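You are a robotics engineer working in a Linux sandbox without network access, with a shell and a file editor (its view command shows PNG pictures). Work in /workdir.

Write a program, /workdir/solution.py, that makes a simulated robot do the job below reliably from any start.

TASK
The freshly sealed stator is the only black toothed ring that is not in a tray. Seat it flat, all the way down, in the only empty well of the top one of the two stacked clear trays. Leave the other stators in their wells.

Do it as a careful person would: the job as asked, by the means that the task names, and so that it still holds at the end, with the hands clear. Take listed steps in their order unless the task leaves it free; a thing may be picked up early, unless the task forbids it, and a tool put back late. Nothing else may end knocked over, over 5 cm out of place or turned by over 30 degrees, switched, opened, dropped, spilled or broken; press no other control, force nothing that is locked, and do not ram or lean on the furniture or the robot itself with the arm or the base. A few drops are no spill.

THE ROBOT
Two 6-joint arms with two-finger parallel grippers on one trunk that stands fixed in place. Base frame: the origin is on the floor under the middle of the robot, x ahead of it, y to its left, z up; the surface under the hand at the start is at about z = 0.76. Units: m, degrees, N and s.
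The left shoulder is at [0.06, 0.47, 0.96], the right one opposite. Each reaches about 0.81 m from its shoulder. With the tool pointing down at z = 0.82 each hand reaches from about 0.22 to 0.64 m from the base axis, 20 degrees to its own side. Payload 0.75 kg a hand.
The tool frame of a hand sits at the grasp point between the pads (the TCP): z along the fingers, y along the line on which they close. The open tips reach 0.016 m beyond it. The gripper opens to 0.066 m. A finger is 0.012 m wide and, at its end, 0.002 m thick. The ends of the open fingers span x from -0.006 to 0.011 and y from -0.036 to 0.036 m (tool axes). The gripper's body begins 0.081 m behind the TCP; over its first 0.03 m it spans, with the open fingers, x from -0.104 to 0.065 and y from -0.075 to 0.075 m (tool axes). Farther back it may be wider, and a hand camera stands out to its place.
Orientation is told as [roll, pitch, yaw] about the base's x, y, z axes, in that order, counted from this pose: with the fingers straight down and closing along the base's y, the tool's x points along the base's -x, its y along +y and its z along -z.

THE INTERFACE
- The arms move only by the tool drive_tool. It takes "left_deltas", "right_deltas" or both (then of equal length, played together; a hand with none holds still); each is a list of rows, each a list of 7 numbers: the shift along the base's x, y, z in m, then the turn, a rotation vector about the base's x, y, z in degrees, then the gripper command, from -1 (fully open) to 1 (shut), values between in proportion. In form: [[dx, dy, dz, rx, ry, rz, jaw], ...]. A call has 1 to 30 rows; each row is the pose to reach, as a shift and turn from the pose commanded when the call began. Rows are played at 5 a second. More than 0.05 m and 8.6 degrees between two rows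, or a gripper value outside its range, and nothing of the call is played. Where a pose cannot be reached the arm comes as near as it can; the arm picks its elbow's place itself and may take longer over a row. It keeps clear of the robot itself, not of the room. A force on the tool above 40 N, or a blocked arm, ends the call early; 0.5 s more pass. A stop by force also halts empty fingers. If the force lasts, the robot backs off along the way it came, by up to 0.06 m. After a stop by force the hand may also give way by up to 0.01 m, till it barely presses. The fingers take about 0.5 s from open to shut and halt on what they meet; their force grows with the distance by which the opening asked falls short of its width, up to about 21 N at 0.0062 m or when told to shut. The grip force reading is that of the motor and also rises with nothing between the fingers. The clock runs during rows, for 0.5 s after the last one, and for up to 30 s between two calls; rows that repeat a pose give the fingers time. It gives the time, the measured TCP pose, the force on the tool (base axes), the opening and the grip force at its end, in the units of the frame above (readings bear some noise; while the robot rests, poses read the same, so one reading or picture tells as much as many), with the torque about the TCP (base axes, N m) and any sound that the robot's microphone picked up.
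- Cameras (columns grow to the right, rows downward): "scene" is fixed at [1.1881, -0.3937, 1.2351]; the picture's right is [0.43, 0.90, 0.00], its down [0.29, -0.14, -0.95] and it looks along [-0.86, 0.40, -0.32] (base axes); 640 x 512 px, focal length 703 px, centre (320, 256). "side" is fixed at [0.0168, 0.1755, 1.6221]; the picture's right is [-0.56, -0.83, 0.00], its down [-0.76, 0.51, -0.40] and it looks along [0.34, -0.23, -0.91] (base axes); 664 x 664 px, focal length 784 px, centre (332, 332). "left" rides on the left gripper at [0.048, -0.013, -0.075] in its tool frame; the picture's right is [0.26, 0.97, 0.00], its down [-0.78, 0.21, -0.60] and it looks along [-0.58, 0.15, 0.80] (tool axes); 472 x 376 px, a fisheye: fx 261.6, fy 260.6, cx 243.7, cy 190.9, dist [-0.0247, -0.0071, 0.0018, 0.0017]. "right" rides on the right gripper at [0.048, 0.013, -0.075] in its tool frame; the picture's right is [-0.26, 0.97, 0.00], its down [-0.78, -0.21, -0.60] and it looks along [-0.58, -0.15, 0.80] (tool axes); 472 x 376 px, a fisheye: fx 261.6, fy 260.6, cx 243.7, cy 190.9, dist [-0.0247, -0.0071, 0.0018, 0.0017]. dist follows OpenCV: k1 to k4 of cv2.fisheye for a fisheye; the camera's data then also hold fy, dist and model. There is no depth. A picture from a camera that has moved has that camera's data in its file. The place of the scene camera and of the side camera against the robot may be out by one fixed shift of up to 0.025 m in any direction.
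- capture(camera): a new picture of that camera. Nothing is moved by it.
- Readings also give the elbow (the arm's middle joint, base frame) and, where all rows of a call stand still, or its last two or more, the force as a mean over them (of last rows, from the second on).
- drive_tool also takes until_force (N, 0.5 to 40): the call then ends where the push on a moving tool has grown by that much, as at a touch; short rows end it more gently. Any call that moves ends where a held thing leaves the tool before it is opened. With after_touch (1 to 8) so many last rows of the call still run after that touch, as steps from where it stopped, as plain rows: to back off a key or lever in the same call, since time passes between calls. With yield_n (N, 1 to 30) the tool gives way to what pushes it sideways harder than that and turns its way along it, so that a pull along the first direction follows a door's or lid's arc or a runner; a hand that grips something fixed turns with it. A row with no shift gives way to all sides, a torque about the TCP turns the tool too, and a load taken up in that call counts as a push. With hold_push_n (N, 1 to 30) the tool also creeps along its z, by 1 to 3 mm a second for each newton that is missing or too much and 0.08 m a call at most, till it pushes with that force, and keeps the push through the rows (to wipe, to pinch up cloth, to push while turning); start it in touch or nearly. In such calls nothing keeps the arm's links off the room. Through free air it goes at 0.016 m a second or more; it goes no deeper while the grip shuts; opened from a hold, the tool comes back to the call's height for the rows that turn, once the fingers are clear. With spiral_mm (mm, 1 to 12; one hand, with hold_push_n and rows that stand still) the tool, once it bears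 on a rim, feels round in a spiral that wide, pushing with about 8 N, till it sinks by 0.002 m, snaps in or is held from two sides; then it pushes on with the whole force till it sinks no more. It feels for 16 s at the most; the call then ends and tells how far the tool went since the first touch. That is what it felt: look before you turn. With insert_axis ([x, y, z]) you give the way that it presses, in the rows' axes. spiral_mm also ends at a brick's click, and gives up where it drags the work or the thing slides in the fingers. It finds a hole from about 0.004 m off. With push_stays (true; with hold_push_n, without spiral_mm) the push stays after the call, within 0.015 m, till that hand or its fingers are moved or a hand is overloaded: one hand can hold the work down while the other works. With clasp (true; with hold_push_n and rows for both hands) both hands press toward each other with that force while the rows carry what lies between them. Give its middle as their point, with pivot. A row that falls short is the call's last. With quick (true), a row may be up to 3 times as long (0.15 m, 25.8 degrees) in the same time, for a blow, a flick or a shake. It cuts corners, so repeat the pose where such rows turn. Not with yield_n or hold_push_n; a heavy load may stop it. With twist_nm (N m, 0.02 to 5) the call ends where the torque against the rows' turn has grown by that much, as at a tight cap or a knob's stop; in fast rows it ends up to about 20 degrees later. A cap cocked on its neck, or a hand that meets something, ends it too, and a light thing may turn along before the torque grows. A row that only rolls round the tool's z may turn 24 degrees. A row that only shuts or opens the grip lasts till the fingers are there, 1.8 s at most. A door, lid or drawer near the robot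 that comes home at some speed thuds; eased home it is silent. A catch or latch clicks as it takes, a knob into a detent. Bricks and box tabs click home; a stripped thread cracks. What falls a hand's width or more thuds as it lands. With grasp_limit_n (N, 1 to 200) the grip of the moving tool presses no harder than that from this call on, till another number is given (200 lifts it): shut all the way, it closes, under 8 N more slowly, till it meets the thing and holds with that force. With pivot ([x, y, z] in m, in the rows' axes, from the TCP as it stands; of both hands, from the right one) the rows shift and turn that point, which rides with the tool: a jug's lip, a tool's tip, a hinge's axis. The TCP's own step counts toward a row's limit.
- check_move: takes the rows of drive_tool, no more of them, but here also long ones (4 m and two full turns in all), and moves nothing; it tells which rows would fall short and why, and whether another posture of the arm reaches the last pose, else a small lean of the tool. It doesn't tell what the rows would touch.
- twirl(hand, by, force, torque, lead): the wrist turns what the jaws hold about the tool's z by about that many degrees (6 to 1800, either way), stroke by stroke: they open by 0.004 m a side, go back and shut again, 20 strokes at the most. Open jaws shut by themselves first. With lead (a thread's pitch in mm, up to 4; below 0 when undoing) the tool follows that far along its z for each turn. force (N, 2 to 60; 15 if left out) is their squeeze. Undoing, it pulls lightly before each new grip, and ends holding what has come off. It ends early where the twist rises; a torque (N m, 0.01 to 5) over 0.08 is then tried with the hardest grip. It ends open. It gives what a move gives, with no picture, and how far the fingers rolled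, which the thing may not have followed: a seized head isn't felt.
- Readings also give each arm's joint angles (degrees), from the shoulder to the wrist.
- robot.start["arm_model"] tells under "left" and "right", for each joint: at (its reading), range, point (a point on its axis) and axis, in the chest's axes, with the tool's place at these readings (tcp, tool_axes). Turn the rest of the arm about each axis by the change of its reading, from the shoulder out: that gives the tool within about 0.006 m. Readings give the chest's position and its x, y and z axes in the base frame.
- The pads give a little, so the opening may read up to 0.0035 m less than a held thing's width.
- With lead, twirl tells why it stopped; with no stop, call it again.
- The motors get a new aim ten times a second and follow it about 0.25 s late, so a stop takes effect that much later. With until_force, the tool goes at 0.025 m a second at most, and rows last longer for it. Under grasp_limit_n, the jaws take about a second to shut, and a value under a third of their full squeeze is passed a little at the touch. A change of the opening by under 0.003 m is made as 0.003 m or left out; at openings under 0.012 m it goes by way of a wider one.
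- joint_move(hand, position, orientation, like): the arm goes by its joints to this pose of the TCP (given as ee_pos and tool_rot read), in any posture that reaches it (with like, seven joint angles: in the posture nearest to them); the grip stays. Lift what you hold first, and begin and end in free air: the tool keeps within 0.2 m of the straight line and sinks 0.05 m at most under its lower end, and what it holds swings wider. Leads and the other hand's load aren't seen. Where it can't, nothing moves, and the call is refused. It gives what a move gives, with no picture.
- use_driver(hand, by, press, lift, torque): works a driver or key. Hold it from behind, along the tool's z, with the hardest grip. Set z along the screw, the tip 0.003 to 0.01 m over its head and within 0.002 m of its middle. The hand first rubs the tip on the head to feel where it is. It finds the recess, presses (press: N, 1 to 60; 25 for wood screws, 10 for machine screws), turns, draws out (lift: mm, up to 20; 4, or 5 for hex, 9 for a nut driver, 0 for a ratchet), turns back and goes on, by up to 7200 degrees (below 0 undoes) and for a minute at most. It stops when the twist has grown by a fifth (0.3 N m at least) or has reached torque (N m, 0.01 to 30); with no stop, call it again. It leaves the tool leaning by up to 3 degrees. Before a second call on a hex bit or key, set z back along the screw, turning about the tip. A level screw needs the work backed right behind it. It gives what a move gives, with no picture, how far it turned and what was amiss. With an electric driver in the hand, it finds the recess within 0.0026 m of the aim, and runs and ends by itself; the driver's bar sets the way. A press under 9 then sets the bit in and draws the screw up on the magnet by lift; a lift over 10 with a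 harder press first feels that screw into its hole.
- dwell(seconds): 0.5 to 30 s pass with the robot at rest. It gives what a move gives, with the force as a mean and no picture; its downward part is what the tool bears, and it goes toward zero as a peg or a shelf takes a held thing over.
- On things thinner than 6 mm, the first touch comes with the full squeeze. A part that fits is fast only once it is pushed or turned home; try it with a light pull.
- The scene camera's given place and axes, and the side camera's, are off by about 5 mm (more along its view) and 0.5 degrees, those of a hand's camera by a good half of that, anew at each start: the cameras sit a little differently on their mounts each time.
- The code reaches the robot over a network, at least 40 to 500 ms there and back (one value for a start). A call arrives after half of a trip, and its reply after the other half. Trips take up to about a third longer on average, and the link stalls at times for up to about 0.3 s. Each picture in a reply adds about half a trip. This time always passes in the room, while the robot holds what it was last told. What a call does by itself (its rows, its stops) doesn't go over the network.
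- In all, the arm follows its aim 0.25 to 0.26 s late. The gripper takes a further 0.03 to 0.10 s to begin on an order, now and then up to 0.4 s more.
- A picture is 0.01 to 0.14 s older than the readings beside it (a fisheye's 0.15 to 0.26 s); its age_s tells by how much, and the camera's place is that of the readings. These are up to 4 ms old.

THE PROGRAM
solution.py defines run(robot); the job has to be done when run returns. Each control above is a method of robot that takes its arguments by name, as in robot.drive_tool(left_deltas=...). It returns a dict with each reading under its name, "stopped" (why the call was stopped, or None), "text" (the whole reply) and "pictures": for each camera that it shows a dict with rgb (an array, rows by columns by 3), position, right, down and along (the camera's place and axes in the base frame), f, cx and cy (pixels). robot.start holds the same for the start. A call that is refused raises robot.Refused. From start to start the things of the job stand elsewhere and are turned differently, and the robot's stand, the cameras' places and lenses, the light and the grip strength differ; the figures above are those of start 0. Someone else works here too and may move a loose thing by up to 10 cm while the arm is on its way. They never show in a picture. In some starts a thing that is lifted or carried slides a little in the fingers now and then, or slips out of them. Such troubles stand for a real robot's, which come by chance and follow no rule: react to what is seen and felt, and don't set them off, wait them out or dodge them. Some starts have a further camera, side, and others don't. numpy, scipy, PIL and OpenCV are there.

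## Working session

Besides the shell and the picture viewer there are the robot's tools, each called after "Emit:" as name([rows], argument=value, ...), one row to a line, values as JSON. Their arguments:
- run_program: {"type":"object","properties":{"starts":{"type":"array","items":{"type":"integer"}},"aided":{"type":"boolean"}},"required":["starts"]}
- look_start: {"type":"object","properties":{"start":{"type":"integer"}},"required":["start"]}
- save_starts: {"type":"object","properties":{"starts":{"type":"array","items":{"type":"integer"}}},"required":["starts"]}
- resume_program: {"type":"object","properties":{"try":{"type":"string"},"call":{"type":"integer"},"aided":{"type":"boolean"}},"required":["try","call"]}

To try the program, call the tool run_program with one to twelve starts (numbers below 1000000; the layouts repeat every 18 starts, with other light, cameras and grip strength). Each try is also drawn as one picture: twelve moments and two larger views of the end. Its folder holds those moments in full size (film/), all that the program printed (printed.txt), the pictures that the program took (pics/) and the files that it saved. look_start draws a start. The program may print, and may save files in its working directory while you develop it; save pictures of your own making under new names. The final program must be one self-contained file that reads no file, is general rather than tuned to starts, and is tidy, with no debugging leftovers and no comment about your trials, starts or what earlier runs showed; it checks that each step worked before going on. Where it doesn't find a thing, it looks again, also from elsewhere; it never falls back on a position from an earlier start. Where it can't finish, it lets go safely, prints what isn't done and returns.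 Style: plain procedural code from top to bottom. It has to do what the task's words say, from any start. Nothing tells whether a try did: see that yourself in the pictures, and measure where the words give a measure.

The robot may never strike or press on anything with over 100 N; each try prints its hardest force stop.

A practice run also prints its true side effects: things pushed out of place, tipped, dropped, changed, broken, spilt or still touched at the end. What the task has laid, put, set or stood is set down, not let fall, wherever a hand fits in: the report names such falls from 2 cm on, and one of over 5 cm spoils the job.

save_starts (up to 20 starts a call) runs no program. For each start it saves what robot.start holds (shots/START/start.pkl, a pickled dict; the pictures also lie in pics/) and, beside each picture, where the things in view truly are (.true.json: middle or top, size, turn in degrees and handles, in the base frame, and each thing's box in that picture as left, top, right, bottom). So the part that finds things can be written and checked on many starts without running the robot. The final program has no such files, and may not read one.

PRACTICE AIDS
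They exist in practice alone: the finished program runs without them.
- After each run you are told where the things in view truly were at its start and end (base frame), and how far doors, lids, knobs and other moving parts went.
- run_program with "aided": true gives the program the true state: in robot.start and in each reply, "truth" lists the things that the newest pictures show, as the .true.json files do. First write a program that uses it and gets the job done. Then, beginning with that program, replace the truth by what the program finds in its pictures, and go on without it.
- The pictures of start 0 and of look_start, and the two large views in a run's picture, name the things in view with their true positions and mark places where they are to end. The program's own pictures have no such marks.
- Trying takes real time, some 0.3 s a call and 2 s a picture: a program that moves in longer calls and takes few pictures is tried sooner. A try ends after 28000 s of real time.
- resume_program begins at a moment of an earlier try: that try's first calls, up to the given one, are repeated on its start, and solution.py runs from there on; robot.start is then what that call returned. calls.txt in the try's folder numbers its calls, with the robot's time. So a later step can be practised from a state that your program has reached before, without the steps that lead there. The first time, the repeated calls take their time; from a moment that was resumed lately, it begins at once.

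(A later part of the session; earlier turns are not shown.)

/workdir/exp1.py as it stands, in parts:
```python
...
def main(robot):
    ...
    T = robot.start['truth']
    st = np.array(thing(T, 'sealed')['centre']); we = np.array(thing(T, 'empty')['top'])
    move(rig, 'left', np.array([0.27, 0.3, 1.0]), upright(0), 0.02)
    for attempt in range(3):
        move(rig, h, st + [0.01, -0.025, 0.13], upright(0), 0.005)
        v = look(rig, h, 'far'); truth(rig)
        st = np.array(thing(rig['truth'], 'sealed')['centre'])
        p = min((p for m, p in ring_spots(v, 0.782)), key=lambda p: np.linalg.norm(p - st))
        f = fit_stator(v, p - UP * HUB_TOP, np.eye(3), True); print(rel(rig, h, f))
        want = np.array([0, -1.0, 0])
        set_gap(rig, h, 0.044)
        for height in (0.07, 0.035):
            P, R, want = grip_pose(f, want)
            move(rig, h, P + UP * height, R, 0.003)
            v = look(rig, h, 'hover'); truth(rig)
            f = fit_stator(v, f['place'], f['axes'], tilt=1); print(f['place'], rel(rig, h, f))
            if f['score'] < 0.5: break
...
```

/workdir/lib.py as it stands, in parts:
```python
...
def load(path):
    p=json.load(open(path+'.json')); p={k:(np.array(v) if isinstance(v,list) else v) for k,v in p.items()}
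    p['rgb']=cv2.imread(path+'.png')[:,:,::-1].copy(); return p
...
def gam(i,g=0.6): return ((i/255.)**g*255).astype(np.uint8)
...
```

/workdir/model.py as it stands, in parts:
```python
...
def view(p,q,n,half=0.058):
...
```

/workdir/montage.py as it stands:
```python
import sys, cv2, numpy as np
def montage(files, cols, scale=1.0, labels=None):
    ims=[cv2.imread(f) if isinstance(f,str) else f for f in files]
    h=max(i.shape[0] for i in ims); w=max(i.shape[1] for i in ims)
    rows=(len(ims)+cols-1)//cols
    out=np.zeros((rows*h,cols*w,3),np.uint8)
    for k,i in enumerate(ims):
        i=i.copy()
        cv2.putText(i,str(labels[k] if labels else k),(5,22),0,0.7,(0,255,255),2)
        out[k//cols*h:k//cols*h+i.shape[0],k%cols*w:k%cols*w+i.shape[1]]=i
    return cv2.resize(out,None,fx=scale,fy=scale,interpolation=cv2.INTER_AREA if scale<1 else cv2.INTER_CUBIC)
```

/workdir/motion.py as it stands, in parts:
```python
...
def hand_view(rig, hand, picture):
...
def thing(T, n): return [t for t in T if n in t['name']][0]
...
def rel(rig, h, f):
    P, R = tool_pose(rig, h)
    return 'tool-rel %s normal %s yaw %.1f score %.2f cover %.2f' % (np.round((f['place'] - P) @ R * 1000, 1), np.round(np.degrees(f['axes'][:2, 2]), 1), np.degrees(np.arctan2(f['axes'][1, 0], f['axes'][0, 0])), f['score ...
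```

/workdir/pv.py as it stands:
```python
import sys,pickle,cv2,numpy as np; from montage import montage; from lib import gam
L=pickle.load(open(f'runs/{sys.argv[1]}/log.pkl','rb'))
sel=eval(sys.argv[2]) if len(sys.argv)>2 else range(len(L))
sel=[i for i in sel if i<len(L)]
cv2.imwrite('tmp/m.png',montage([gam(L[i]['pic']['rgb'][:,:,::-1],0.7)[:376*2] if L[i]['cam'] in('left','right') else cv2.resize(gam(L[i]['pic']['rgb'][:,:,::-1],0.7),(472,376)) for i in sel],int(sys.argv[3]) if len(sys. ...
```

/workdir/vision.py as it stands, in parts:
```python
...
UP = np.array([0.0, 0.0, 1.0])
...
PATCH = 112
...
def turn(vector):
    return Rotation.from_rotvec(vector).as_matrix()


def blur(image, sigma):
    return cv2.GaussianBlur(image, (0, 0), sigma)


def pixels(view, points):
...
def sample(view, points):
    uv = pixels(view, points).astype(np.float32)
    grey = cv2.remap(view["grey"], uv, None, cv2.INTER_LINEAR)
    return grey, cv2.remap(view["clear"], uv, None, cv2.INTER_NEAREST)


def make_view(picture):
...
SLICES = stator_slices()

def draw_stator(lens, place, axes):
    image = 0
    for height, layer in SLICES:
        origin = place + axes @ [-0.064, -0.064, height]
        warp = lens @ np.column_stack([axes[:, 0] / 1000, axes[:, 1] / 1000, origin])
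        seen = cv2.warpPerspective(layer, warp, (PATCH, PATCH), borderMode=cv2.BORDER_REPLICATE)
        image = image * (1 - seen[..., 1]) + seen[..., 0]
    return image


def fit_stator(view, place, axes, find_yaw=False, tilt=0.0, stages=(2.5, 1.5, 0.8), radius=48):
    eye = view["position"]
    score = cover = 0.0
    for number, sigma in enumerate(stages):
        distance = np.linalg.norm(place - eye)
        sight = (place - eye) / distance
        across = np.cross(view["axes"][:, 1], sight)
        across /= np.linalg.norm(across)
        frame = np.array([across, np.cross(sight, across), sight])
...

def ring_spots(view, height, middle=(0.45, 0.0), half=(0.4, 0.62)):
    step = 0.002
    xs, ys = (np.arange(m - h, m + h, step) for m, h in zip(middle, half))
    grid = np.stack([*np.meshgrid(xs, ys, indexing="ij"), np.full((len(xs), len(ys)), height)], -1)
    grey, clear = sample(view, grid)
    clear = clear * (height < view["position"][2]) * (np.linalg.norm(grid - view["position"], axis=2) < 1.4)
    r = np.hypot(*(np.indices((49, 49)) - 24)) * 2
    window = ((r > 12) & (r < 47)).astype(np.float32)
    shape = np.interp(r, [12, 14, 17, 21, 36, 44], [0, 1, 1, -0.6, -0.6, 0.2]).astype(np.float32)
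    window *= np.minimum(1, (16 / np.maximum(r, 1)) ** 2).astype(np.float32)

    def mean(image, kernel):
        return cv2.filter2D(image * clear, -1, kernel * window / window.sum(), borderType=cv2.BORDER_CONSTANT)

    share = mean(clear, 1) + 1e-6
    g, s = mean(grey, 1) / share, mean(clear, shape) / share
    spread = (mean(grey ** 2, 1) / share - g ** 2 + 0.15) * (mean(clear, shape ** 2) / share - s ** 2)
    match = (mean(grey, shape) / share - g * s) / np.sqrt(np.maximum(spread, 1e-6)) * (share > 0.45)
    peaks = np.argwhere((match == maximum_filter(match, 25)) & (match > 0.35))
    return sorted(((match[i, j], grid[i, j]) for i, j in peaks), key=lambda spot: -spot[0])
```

View /workdir/tmp/m.png

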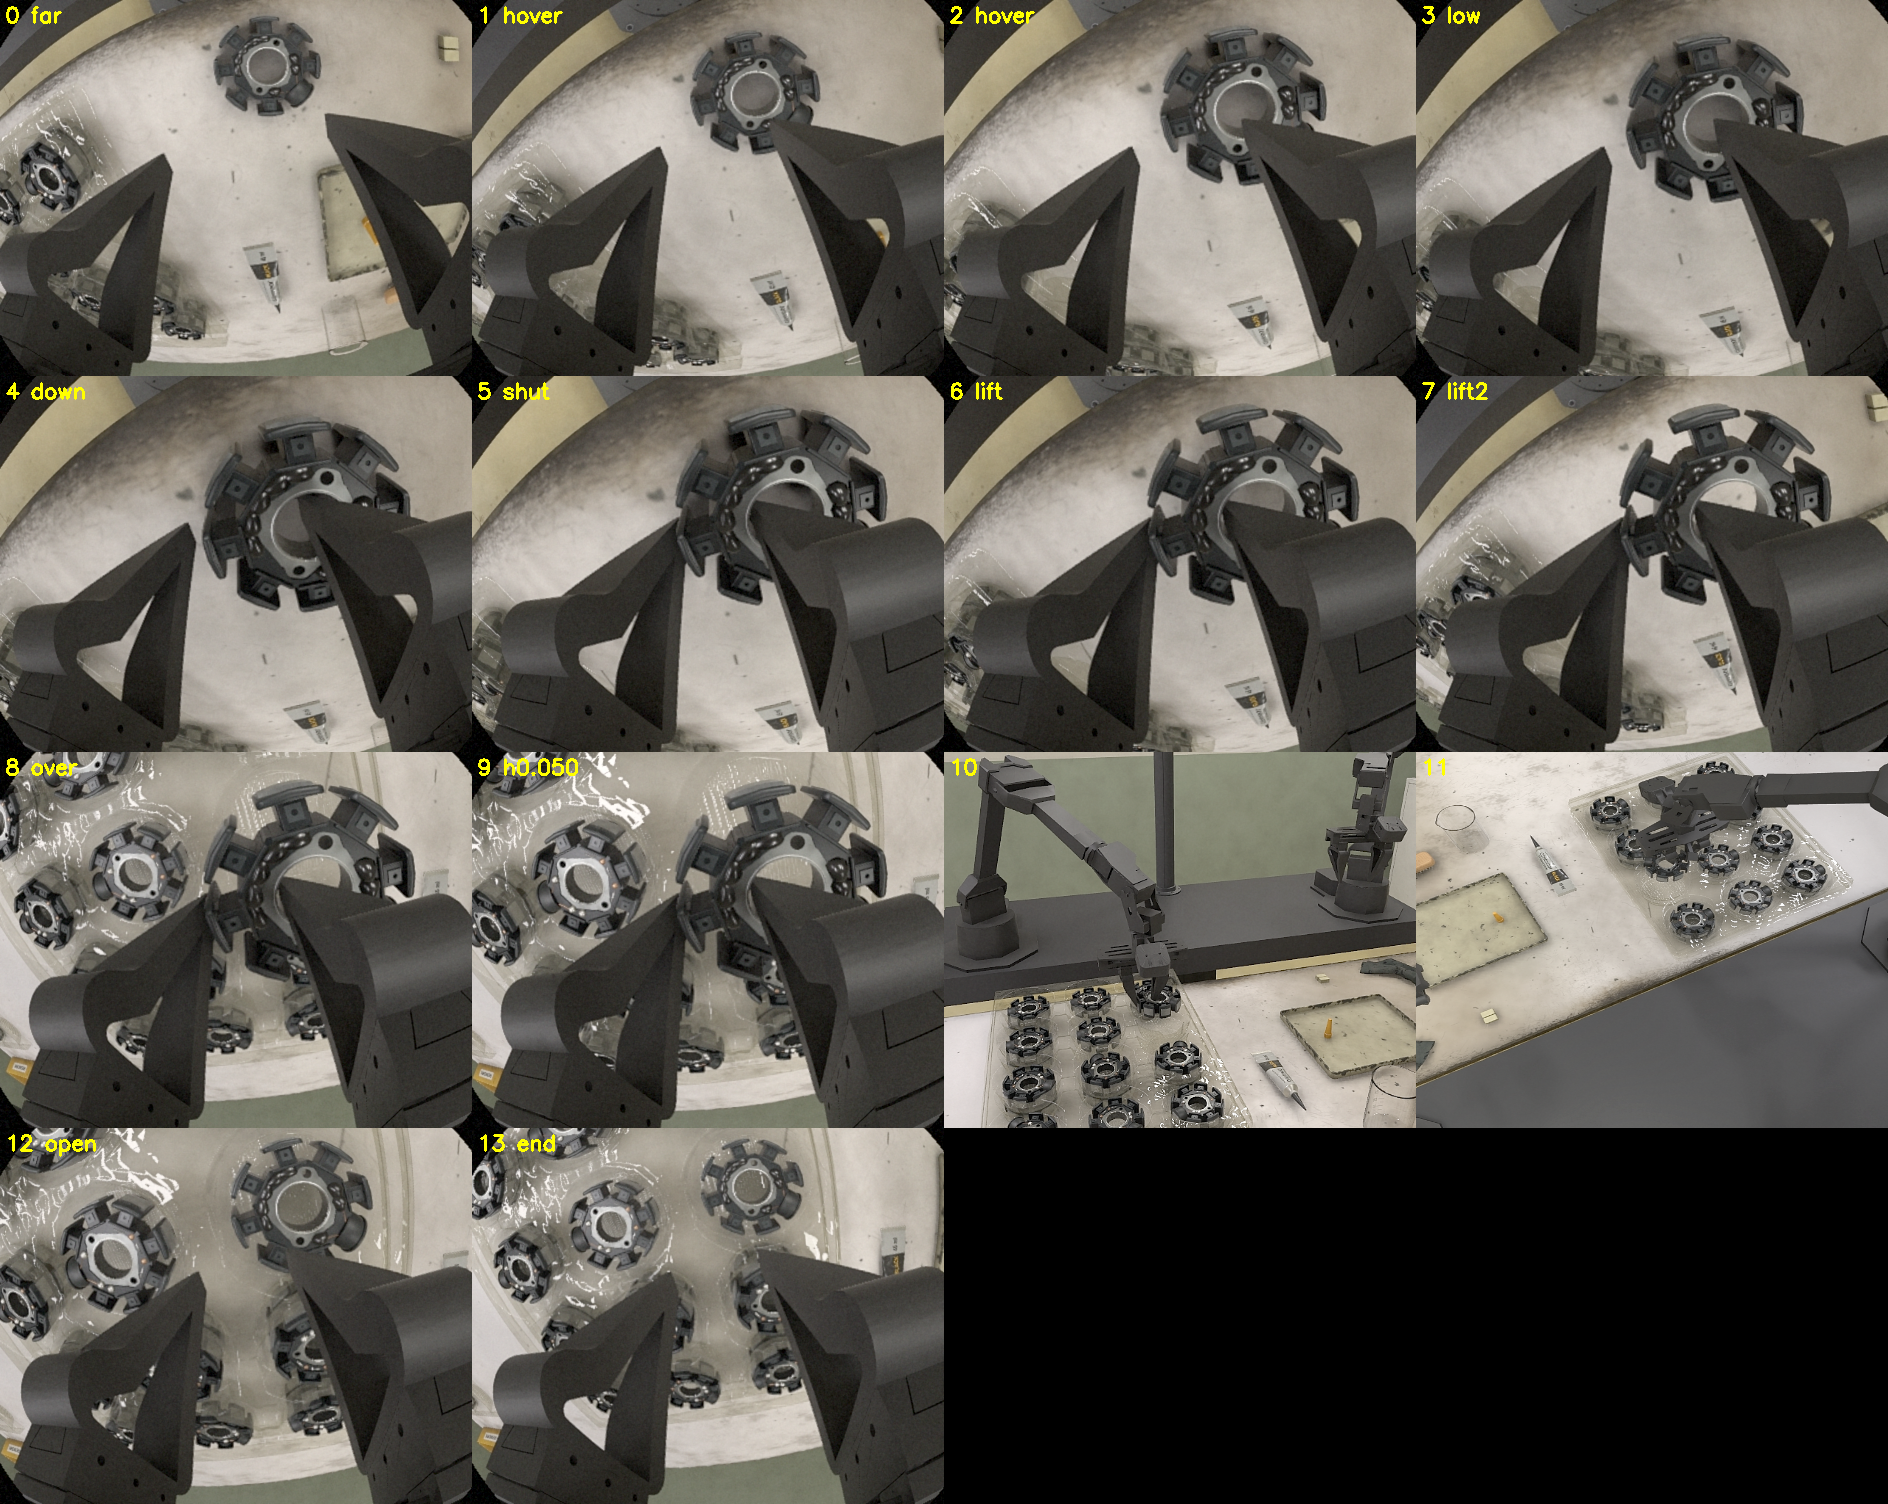

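```bash
cd /workdir; python3 - <<'EOF'
s=open('vision.py').read()
a=s.index('def fit_stator'); b=s.index('def ring_spots')
new='''def cut_patch(view, place):
    """The picture round a place as a lens aimed at it would show it, at 1 mm a pixel."""
    distance = np.linalg.norm(place - view["position"])
    sight = (place - view["position"]) / distance
    across = np.cross(view["axes"][:, 1], sight)
    across /= np.linalg.norm(across)
    frame = np.array([across, np.cross(sight, across), sight])
    lens = np.array([[distance * 1000, 0, PATCH / 2], [0, distance * 1000, PATCH / 2], [0, 0, 1]]) @ frame
    down, right = np.indices((PATCH, PATCH)) - PATCH / 2
    grey, clear = sample(view, place + np.dstack([right, down]) @ frame[:2] / 1000)
    disc = np.hypot(down, right) < 48
    return dict(grey=grey, clear=clear * disc, cover=clear[disc].mean(), frame=frame, lens=lens,
                eye=view["position"], distance=distance, softness=1100 * distance / view["f"])


def detail(image, clear, sigma):
    bands = [blur(np.float32(image * clear), s) / (blur(clear, s) + 1e-6) for s in (sigma, 3 + 2 * sigma)]
    return (bands[0] - bands[1]) * clear


def draw_stator(patch, place, axes):
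    image = 0
    for height, layer in SLICES:
        origin = place - patch["eye"] + axes @ [-0.064, -0.064, height]
        warp = patch["lens"] @ np.column_stack([axes[:, 0] / 1000, axes[:, 1] / 1000, origin])
        seen = cv2.warpPerspective(layer, warp, (PATCH, PATCH), borderMode=cv2.BORDER_REPLICATE)
        image = image * (1 - seen[..., 1]) + seen[..., 0]
    return blur(image, patch["softness"])


def search_stator(view, place, axes, spins, reach=12):
    patch = cut_patch(view, place)
    seen = np.pad(detail(patch["grey"], patch["clear"], 1.5), reach)
    clear = np.pad(patch["clear"], reach)
    best = (-np.inf, place, axes)
    for spin in np.radians(spins):
        trial = axes @ turn(UP * spin)
        drawn = detail(draw_stator(patch, place, trial), np.ones_like(patch["clear"]), 1.5)
        match = cv2.matchTemplate(seen, drawn, cv2.TM_CCORR)
        match /= np.sqrt(np.abs(cv2.matchTemplate(clear, drawn ** 2, cv2.TM_CCORR)) + 1)
        _, score, _, at = cv2.minMaxLoc(match)
        if score > best[0]:
            best = (score, place + np.subtract(at, reach) @ patch["frame"][:2] / 1000, trial)
    return best[1:]


def refine_stator(view, place, axes, sigma, tilt):
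    patch = cut_patch(view, place)
    used = patch["clear"] > 0
    if patch["cover"] < 0.25:
        return dict(place=place, axes=axes, score=0.0, cover=patch["cover"])
    unit = np.zeros((6, 6))
    unit[:3, :3] = patch["frame"] * [[0.0005], [0.0005], [0.01 * patch["distance"]]]
    unit[3:, 3:] = 0.02 * axes.T[::-1]
    unit = unit[:6 if tilt else 4]

    def model(change):
        drawn = draw_stator(patch, place + change[:3], turn(change[3:]) @ axes)
        return detail(drawn, patch["clear"], sigma)[used]

    seen, drawn = detail(patch["grey"], patch["clear"], sigma)[used], model(np.zeros(6))
    slopes = np.stack([model(u) - drawn for u in unit], 1)
    change = np.zeros(6)
    for _ in range(4):
        weight, basis = np.ones(len(seen)), np.column_stack([slopes, drawn])
        for _ in range(2):
            step = np.linalg.lstsq(basis * weight[:, None], seen * weight, rcond=None)[0]
            weight = 1 / np.hypot(1, (seen - basis @ step) / (0.7 * seen.std() + 1e-6))
        change += np.clip(step[:-1] / max(step[-1], 0.2), -3, 3) @ unit
        drawn = model(change)
    score = seen @ drawn / (np.linalg.norm(seen) * np.linalg.norm(drawn) + 1e-6)
    return dict(place=place + change[:3], axes=turn(change[3:]) @ axes, score=score, cover=patch["cover"])


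def fit_stator(view, place, axes=None, tilt=False):
    if axes is None:
        rough = refine_stator(view, *search_stator(view, place, np.eye(3), range(0, 180, 15)), 2.5, False)
        place, axes = search_stator(view, rough["place"], rough["axes"], np.add.outer([0, 45, 90, 135, 180, 225, 270, 315], [-15, 0, 15]).ravel(), 4)
    else:
        place, axes = search_stator(view, place, axes, [-20, -10, 0, 10, 20])
    fit = dict(place=place, axes=axes)
    for sigma in (2.2, 1.4, 0.8):
        fit = refine_stator(view, fit["place"], fit["axes"], sigma, tilt and sigma < 2)
    return fit


'''
s=s[:a]+new+s[b:]
a=s.index('def draw_stator(lens'); b=s.index('def cut_patch')
s=s[:a]+s[b:]
open('vision.py','w').write(s)
EOF
cat > dev.py <<'EOF'
import pickle, time
exec(open('/workdir/vision.py').read()); exec(open('/workdir/motion.py').read())
from montage import montage
import lib
def logview(e):
    h=e['cam']; rig=dict(now=e['S']); rig[h]=e['arm']
    return rig,(hand_view(rig,h,e['pic']) if h in('left','right') else make_view(e['pic']))
def loadlog(n): return pickle.load(open(f'/workdir/runs/{n}/log.pkl','rb'))
def overlay(v,fs,g=0.7):
    im=np.ascontiguousarray(lib.gam(v['rgb'][:,:,::-1],g)); a=np.linspace(0,6.283,40)
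    for f in fs:
        for r,z in ((0.0385,0.013),(0.0135,0.0085)):
            P=f['place']+np.c_[r*np.cos(a),r*np.sin(a),0*a+z]@f['axes'].T
            cv2.polylines(im,[np.int32(pixels(v,P)*16)],True,(0,255,0),1,cv2.LINE_AA,4)
        u=pixels(v,f['place']+f['axes']@[0.033,0,0.013]); cv2.circle(im,tuple(u.astype(int).clip(-999,999)),2,(0,0,255),-1)
        u=pixels(v,f['place']); cv2.putText(im,'%d/%d'%(f.get('score',0)*100,f['place'][2]*1000),tuple((u+[-25,5]).astype(int).clip(-999,999)),0,0.4,(0,255,255))
    return im
EOF
cat > t13.py <<'EOF'
from dev import *
L=loadlog('006_start16'); ims=[]
for i in range(14):
    e=L[i]
    if e['cam']!='right': continue
    rig,v=logview(e); t=thing(e['truth'],'sealed')
    t0=time.time()
    p=np.array(t['centre'])+[0.005,-0.004,0.003]
    f=fit_stator(v,p,turn(UP*np.radians(t['yaw']+12)),True); t1=time.time(); g=fit_stator(v,p,None,True)
    print(i,e['tag'],t['centre'],t['yaw'],f['place'],rel(rig,'right',f),'| %.2f %.2f'%(t1-t0,time.time()-t1),g['place'],round(g['score'],2))
    ims.append(overlay(v,[f]))
cv2.imwrite('tmp/m.png',montage(ims,4))
EOF
python3 t13.py
```

```text
0 far [0.268, 0.066, 0.773] 35.0 [0.2663 0.0636 0.7734] tool-rel [ 13.1  20.5 127. ] normal [-1.9 -1.4] yaw 35.6 score 0.87 cover 1.00 | 0.09 0.19 [0.2663 0.0636 0.7734] 0.87
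1 hover [0.268, 0.066, 0.773] 35.0 [0.2668 0.0636 0.7735] tool-rel [ 1.  23.5 84.2] normal [-0.6 -1.2] yaw 35.6 score 0.87 cover 0.90 | 0.08 0.19 [0.2668 0.0636 0.7735] 0.87
2 hover [0.268, 0.066, 0.773] 35.0 [0.2669 0.063  0.7725] tool-rel [ 3.7 27.3 45. ] normal [0.3 0.6] yaw 35.4 score 0.86 cover 0.81 | 0.08 0.19 [0.2669 0.063  0.7725] 0.86
3 low [0.268, 0.066, 0.773] 35.0 [0.2672 0.0634 0.7733] tool-rel [ 1.2 24.3 34.7] normal [1.  0.5] yaw 35.2 score 0.86 cover 0.78 | 0.09 0.19 [0.2672 0.0634 0.7733] 0.86
4 down [0.268, 0.066, 0.773] 35.0 [0.2674 0.0638 0.7732] tool-rel [ 0.1 23.6 13.1] normal [1.7 1. ] yaw 35.2 score 0.84 cover 0.73 | 0.09 0.21 [0.2674 0.0638 0.7732] 0.83
5 shut [0.264, 0.069, 0.773] 41.0 [0.264  0.0666 0.7732] tool-rel [ 3.6 25.5 13.2] normal [2.3 0.8] yaw 40.8 score 0.80 cover 0.68 | 0.08 0.21 [0.264  0.0667 0.7732] 0.8
6 lift [0.265, 0.068, 0.801] 41.0 [0.2643 0.0658 0.802 ] tool-rel [ 4.1 25.6 12.3] normal [2.1 0.4] yaw 40.8 score 0.80 cover 0.68 | 0.09 0.21 [0.2643 0.0658 0.802 ] 0.8
7 lift2 [0.266, 0.067, 0.863] 41.0 [0.2657 0.0643 0.8638] tool-rel [ 3.6 25.1 12.2] normal [ 1.7 -0.4] yaw 40.7 score 0.76 cover 0.67 | 0.08 0.21 [0.2657 0.0643 0.8638] 0.76
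8 over [0.399, -0.163, 0.894] 50.0 [ 0.3985 -0.1646  0.8936] tool-rel [ 3.4 25.6 12.6] normal [2.2 1.3] yaw 50.4 score 0.74 cover 0.68 | 0.09 0.22 [ 0.3985 -0.1646  0.8936] 0.74
9 h0.050 [0.409, -0.164, 0.86] 50.0 [ 0.4078 -0.1654  0.86  ] tool-rel [ 3.6 25.7 12.1] normal [0.6 0.5] yaw 50.6 score 0.71 cover 0.67 | 0.09 0.20 [ 0.4078 -0.1654  0.86  ] 0.71
12 open [0.402, -0.155, 0.802] 52.0 [ 0.3999 -0.1567  0.801 ] tool-rel [11.8 35.3 70.5] normal [-1.  -2.1] yaw 51.9 score 0.79 cover 0.89 | 0.09 0.20 [ 0.3999 -0.1567  0.801 ] 0.79
13 end [0.402, -0.155, 0.802] 52.0 [ 0.3982 -0.1574  0.801 ] tool-rel [ 15.7  31.4 133.2] normal [-0.3 -1.6] yaw 51.9 score 0.75 cover 1.00 | 0.08 0.19 [ 0.3982 -0.1574  0.801 ] 0.75
```

```bash
cd /workdir; sed -i 's/, np.eye(3), True)/)/g' exp1.py; cat vision.py motion.py exp1.py > solution.py
```

```text
(no output)
```

Emit:
run_program(starts=[16], aided=true)

```text
start 16: the program ran to its end; ended at 59 s after 51 calls; force stops 0; side effects: none; picture: runs/007_start16/film.png
truly, at the start (base frame, m): sealed stator middle [0.268, 0.066, 0.773], turned 35.0 degrees; upper tray empty well top [0.4, -0.154, 0.789], turned -90.0 degrees; upper stator tray middle [0.455, -0.274, 0.805], turned -90.0 degrees; bare stator middle [0.4, -0.273, 0.802], turned -90.0 degrees; bare stator middle [0.508, -0.275, 0.802], turned -165.0 degrees; lower stator tray middle [0.454, -0.276, 0.778], turned -90.0 degrees; bare stator middle [0.4, -0.393, 0.802], turned -90.0 degrees; bare stator middle [0.29, -0.275, 0.802], turned -90.0 degrees; bare stator middle [0.509, -0.275, 0.774], turned 130.0 degrees; bare stator middle [0.51, -0.155, 0.802], turned 160.0 degrees; bare stator middle [0.51, -0.395, 0.802], turned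 70.0 degrees; bare stator middle [0.399, -0.396, 0.774], turned -144.0 degrees; bare stator middle [0.29, -0.154, 0.802], turned -90.0 degrees; bare stator middle [0.508, -0.155, 0.774], turned -7.0 degrees; bare stator middle [0.29, -0.393, 0.802], turned -90.0 degrees; bare stator middle [0.509, -0.395, 0.774], turned -93.0 degrees
truly, at the end (base frame, m): sealed stator middle [0.399, -0.156, 0.802], turned 49.0 degrees; upper tray empty well top [0.399, -0.157, 0.789], turned -90.0 degrees; bare stator middle [0.4, -0.275, 0.802], turned -90.0 degrees; bare stator middle [0.509, -0.156, 0.802], turned 160.0 degrees; upper stator tray middle [0.454, -0.277, 0.805], turned -90.0 degrees; bare stator middle [0.289, -0.157, 0.802], turned -90.0 degrees; lower stator tray middle [0.454, -0.275, 0.778], turned -90.0 degrees; bare stator middle [0.508, -0.155, 0.774], turned -7.0 degrees; bare stator middle [0.288, -0.156, 0.774], turned -109.0 degrees; bare stator middle [0.508, -0.277, 0.802], turned -165.0 degrees; bare stator middle [0.29, -0.278, 0.802], turned -90.0 degrees; bare stator middle [0.509, -0.275, 0.774], turned 130.0 degrees; bare stator middle [0.401, -0.395, 0.802], turned -90.0 degrees; bare stator middle [0.619, -0.156, 0.802], turned -70.0 degrees; bare stator middle [0.399, -0.396, 0.774], turned -144.0 degrees; bare stator middle [0.618, -0.155, 0.774], turned 44.0 degrees
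truly, parts that move: test button slides from 0 (shut) to 4 (open) mm: -0 at the start, -0 to -0 on the way, -0 at the end
9  -0.275  0.802] [-0.0029 -0.006  -0.0063] 0.62 0.43
   err [-1.2 -0.1 -1. ] [-0.   0.2  0.2]
h0.050 [ 0.3993 -0.1575  0.8491] tool-rel [ 3.1 25.3 11.5] normal [ 0.4 -0.3] yaw 48.0 score 0.70 cover 0.67
   TRUTH  [0.4, -0.156, 0.849] yaw 48.0 tilt 1
 right t 39.1 [0.4022, -0.1829, 0.8606] [0.5, -0.4, -0.2] F [1.4, 2.3, 4.5] gap 0.0269 32.5
   err [ 1.7 -0.6  0.7] [ 0.1 -0.2 -0.2]
h0.035 [ 0.3953 -0.1563  0.8323] tool-rel [ 3.7 25.6 11.7] normal [ 1.5 -0.5] yaw 48.3 score 0.72 cover 0.67
   TRUTH  [0.396, -0.155, 0.832] yaw 48.0 tilt 0
 right t 40.8 [0.3991, -0.1819, 0.8441] [0.4, 0.0, 0.2] F [-0.8, -1.8, 2.3] gap 0.0269 33.3
   err [-2.   1.4 -0.6] [ 0.3  0.3 -0.3]
   err [ 1.6 -1.3  1.7] [-0.3 -0.2  0.2]
h0.025 [ 0.3963 -0.1561  0.8217] tool-rel [ 3.5 25.3 11.7] normal [ 1.6 -0.7] yaw 48.0 score 0.73 cover 0.67
   TRUTH  [0.397, -0.155, 0.822] yaw 48.0 tilt 0
 right t 43.7 [0.3998, -0.1815, 0.8333] [0.8, 0.0, -0.2] F [3.3, 2.1, 2.4] gap 0.0269 31.8
   err [0.9 2.2 0. ] [ 0.5 -0.5  0.2]
h0.015 [ 0.3969 -0.1594  0.8134] tool-rel [ 3.5 25.4 11.5] normal [2.  0.2] yaw 47.8 score 0.75 cover 0.67
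   TRUTH  [0.398, -0.158, 0.813] yaw 48.0 tilt 1
 right t 45.5 [0.4004, -0.1847, 0.825] [0.0, 0.3, -0.2] F [-3.8, -3.5, 3.1] gap 0.0269 32.2
   err [-1.6 -2.4 -1.8] [-0.3  0.5 -0.1]
h0.008 [ 0.3994 -0.1545  0.8081] tool-rel [ 3.6 25.5 11.6] normal [ 0.7 -0.7] yaw 48.3 score 0.75 cover 0.67
   TRUTH  [0.4, -0.153, 0.808] yaw 48.0 tilt 1
 right t 47.0 [0.4029, -0.1801, 0.8196] [0.8, -0.7, 0.1] F [1.8, 1.0, 4.2] gap 0.0269 32.8
   err [-0.9 -0.6 -3.3] [-0.3  0.2 -0.2]
h0.000 [ 0.3987 -0.1563  0.8018] tool-rel [ 3.5 25.7 11.5] normal [ 1.8 -0.5] yaw 48.3 score 0.77 cover 0.67
   TRUTH  [0.399, -0.155, 0.802] yaw 48.0 tilt 0
 right t 48.8 [0.4022, -0.1821, 0.8132] [0.8, -0.4, 0.2] F [-5.2, -3.7, 8.1] gap 0.0269 32.8
   err [-1.3 -0.9 -8.3] [-0.1  0.5  0.2]
h-0.005 [ 0.3991 -0.1562  0.8015] tool-rel [ 3.6 25.8 11.7] normal [ 2.  -0.3] yaw 47.9 score 0.77 cover 0.67
   TRUTH  [0.399, -0.155, 0.802] yaw 48.0 tilt 0
 right t 50.6 [0.4025, -0.182, 0.8131] [0.6, -0.7, -0.2] F [-1.4, -2.7, 17.5] gap 0.0269 32.9
open [ 0.398  -0.1579  0.8017] tool-rel [ 4.2 22.5 11.6] normal [2.3 0.4] yaw 48.1 score 0.77 cover 0.71
   TRUTH  [0.399, -0.156, 0.802] yaw 49.0 tilt 0
 right t 54.3 [0.402, -0.1805, 0.8133] [0.7, -0.8, -0.2] F [2.2, 3.6, 0.6] gap 0.0347 0.0
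   err [ 1.4  0.9 10.9] [ 0.6 -0.9  0. ]
   err [-0.6 -0.4 -1.9] [-0.1  0.2 -0. ]
   TRUTH  [0.399, -0.156, 0.802] yaw 49.0 tilt 0
```

```bash
cd /workdir; R=$(ls runs | tail -1); tail -n +24 runs/$R/printed.txt; python3 pv.py $R "range(8,24)"
```

```text
   TRUTH  [0.268, 0.066, 0.773] yaw 35.0 tilt 0
shut right t 23.9 [0.2652, 0.0405, 0.7853] [0.5, 0.4, -9.7] F [-0.9, -3.4, 5.5] gap 0.0269 33.6
[0.2662 0.0665 0.7733] tool-rel [ 3.3 25.8 12. ] normal [1.2 0.4] yaw 38.2 score 0.79 cover 0.67
   TRUTH  [0.266, 0.068, 0.773] yaw 38.0 tilt 0
   err [ 1.2  1.3 10.3] [ 1.1 -0.4 -0. ]
   err [-0.9  0.7  0.9] [ 0.2 -0.  -0. ]
lift [0.2671 0.0656 0.8029] tool-rel [ 3.3 25.6 11.5] normal [ 1.3 -0.1] yaw 38.1 score 0.79 cover 0.67
   TRUTH  [0.267, 0.068, 0.802] yaw 38.0 tilt 0
 right t 27.4 [0.2661, 0.0398, 0.8144] [0.3, 0.4, -9.7] F [10.1, 26.8, -7.9] gap 0.0269 32.3
   err [-1.9 -5.5 -2.2] [-0.4  0.2  0.4]
   err [0.4 1.4 2.1] [ 0.4 -0.1 -0. ]
lift2 [0.2657 0.0645 0.8615] tool-rel [ 3.2 25.2 11.6] normal [ 1.3 -0.6] yaw 38.3 score 0.75 cover 0.67
   TRUTH  [0.266, 0.067, 0.86] yaw 38.0 tilt 0
 right t 30.4 [0.2648, 0.0391, 0.8732] [0.1, 0.4, -9.7] F [11.6, 29.6, -4.2] gap 0.0269 32.7
   err [  0.9  -1.8 -11.7] [-1.6 -1.6 -0.2]
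   err [-1.2  1.3 -2.7] [-0.1  0.2 -0.2]
   err [ 0.9 -0.3  1.1] [-0.1 -0.4  0.1]
over [ 0.399  -0.153   0.8733] tool-rel [ 3.3 25.8 11.3] normal [ 1.2 -0.1] yaw 48.0 score 0.69 cover 0.67
   TRUTH  [0.4, -0.152, 0.873] yaw 48.0 tilt 0
 right t 36.2 [0.4023, -0.1789, 0.8845] [0.6, 0.2, -0.1] F [-10.3, -9.2, -0.4] gap 0.0269 33.1
  nb [ 0.4   -0.273  0.802] [-0.0028  0.0007  0.0017] 0.69 0.92
  nb [ 0.51  -0.155  0.802] [-0.0011 -0.0041 -0.0065] 0.52 0.48
  nb [ 0.29  -0.275  0.802] [-0.0029 -0.006  -0.0063] 0.62 0.43
   err [-1.2 -0.1 -1. ] [-0.   0.2  0.2]
h0.050 [ 0.3993 -0.1575  0.8491] tool-rel [ 3.1 25.3 11.5] normal [ 0.4 -0.3] yaw 48.0 score 0.70 cover 0.67
   TRUTH  [0.4, -0.156, 0.849] yaw 48.0 tilt 1
 right t 39.1 [0.4022, -0.1829, 0.8606] [0.5, -0.4, -0.2] F [1.4, 2.3, 4.5] gap 0.0269 32.5
   err [ 1.7 -0.6  0.7] [ 0.1 -0.2 -0.2]
h0.035 [ 0.3953 -0.1563  0.8323] tool-rel [ 3.7 25.6 11.7] normal [ 1.5 -0.5] yaw 48.3 score 0.72 cover 0.67
   TRUTH  [0.396, -0.155, 0.832] yaw 48.0 tilt 0
 right t 40.8 [0.3991, -0.1819, 0.8441] [0.4, 0.0, 0.2] F [-0.8, -1.8, 2.3] gap 0.0269 33.3
   err [-2.   1.4 -0.6] [ 0.3  0.3 -0.3]
   err [ 1.6 -1.3  1.7] [-0.3 -0.2  0.2]
h0.025 [ 0.3963 -0.1561  0.8217] tool-rel [ 3.5 25.3 11.7] normal [ 1.6 -0.7] yaw 48.0 score 0.73 cover 0.67
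   TRUTH  [0.397, -0.155, 0.822] yaw 48.0 tilt 0
 right t 43.7 [0.3998, -0.1815, 0.8333] [0.8, 0.0, -0.2] F [3.3, 2.1, 2.4] gap 0.0269 31.8
   err [0.9 2.2 0. ] [ 0.5 -0.5  0.2]
h0.015 [ 0.3969 -0.1594  0.8134] tool-rel [ 3.5 25.4 11.5] normal [2.  0.2] yaw 47.8 score 0.75 cover 0.67
   TRUTH  [0.398, -0.158, 0.813] yaw 48.0 tilt 1
 right t 45.5 [0.4004, -0.1847, 0.825] [0.0, 0.3, -0.2] F [-3.8, -3.5, 3.1] gap 0.0269 32.2
   err [-1.6 -2.4 -1.8] [-0.3  0.5 -0.1]
h0.008 [ 0.3994 -0.1545  0.8081] tool-rel [ 3.6 25.5 11.6] normal [ 0.7 -0.7] yaw 48.3 score 0.75 cover 0.67
   TRUTH  [0.4, -0.153, 0.808] yaw 48.0 tilt 1
 right t 47.0 [0.4029, -0.1801, 0.8196] [0.8, -0.7, 0.1] F [1.8, 1.0, 4.2] gap 0.0269 32.8
   err [-0.9 -0.6 -3.3] [-0.3  0.2 -0.2]
h0.000 [ 0.3987 -0.1563  0.8018] tool-rel [ 3.5 25.7 11.5] normal [ 1.8 -0.5] yaw 48.3 score 0.77 cover 0.67
   TRUTH  [0.399, -0.155, 0.802] yaw 48.0 tilt 0
 right t 48.8 [0.4022, -0.1821, 0.8132] [0.8, -0.4, 0.2] F [-5.2, -3.7, 8.1] gap 0.0269 32.8
   err [-1.3 -0.9 -8.3] [-0.1  0.5  0.2]
h-0.005 [ 0.3991 -0.1562  0.8015] tool-rel [ 3.6 25.8 11.7] normal [ 2.  -0.3] yaw 47.9 score 0.77 cover 0.67
   TRUTH  [0.399, -0.155, 0.802] yaw 48.0 tilt 0
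 right t 50.6 [0.4025, -0.182, 0.8131] [0.6, -0.7, -0.2] F [-1.4, -2.7, 17.5] gap 0.0269 32.9
open [ 0.398  -0.1579  0.8017] tool-rel [ 4.2 22.5 11.6] normal [2.3 0.4] yaw 48.1 score 0.77 cover 0.71
   TRUTH  [0.399, -0.156, 0.802] yaw 49.0 tilt 0
 right t 54.3 [0.402, -0.1805, 0.8133] [0.7, -0.8, -0.2] F [2.2, 3.6, 0.6] gap 0.0347 0.0
   err [ 1.4  0.9 10.9] [ 0.6 -0.9  0. ]
   err [-0.6 -0.4 -1.9] [-0.1  0.2 -0. ]
   TRUTH  [0.399, -0.156, 0.802] yaw 49.0 tilt 0
```

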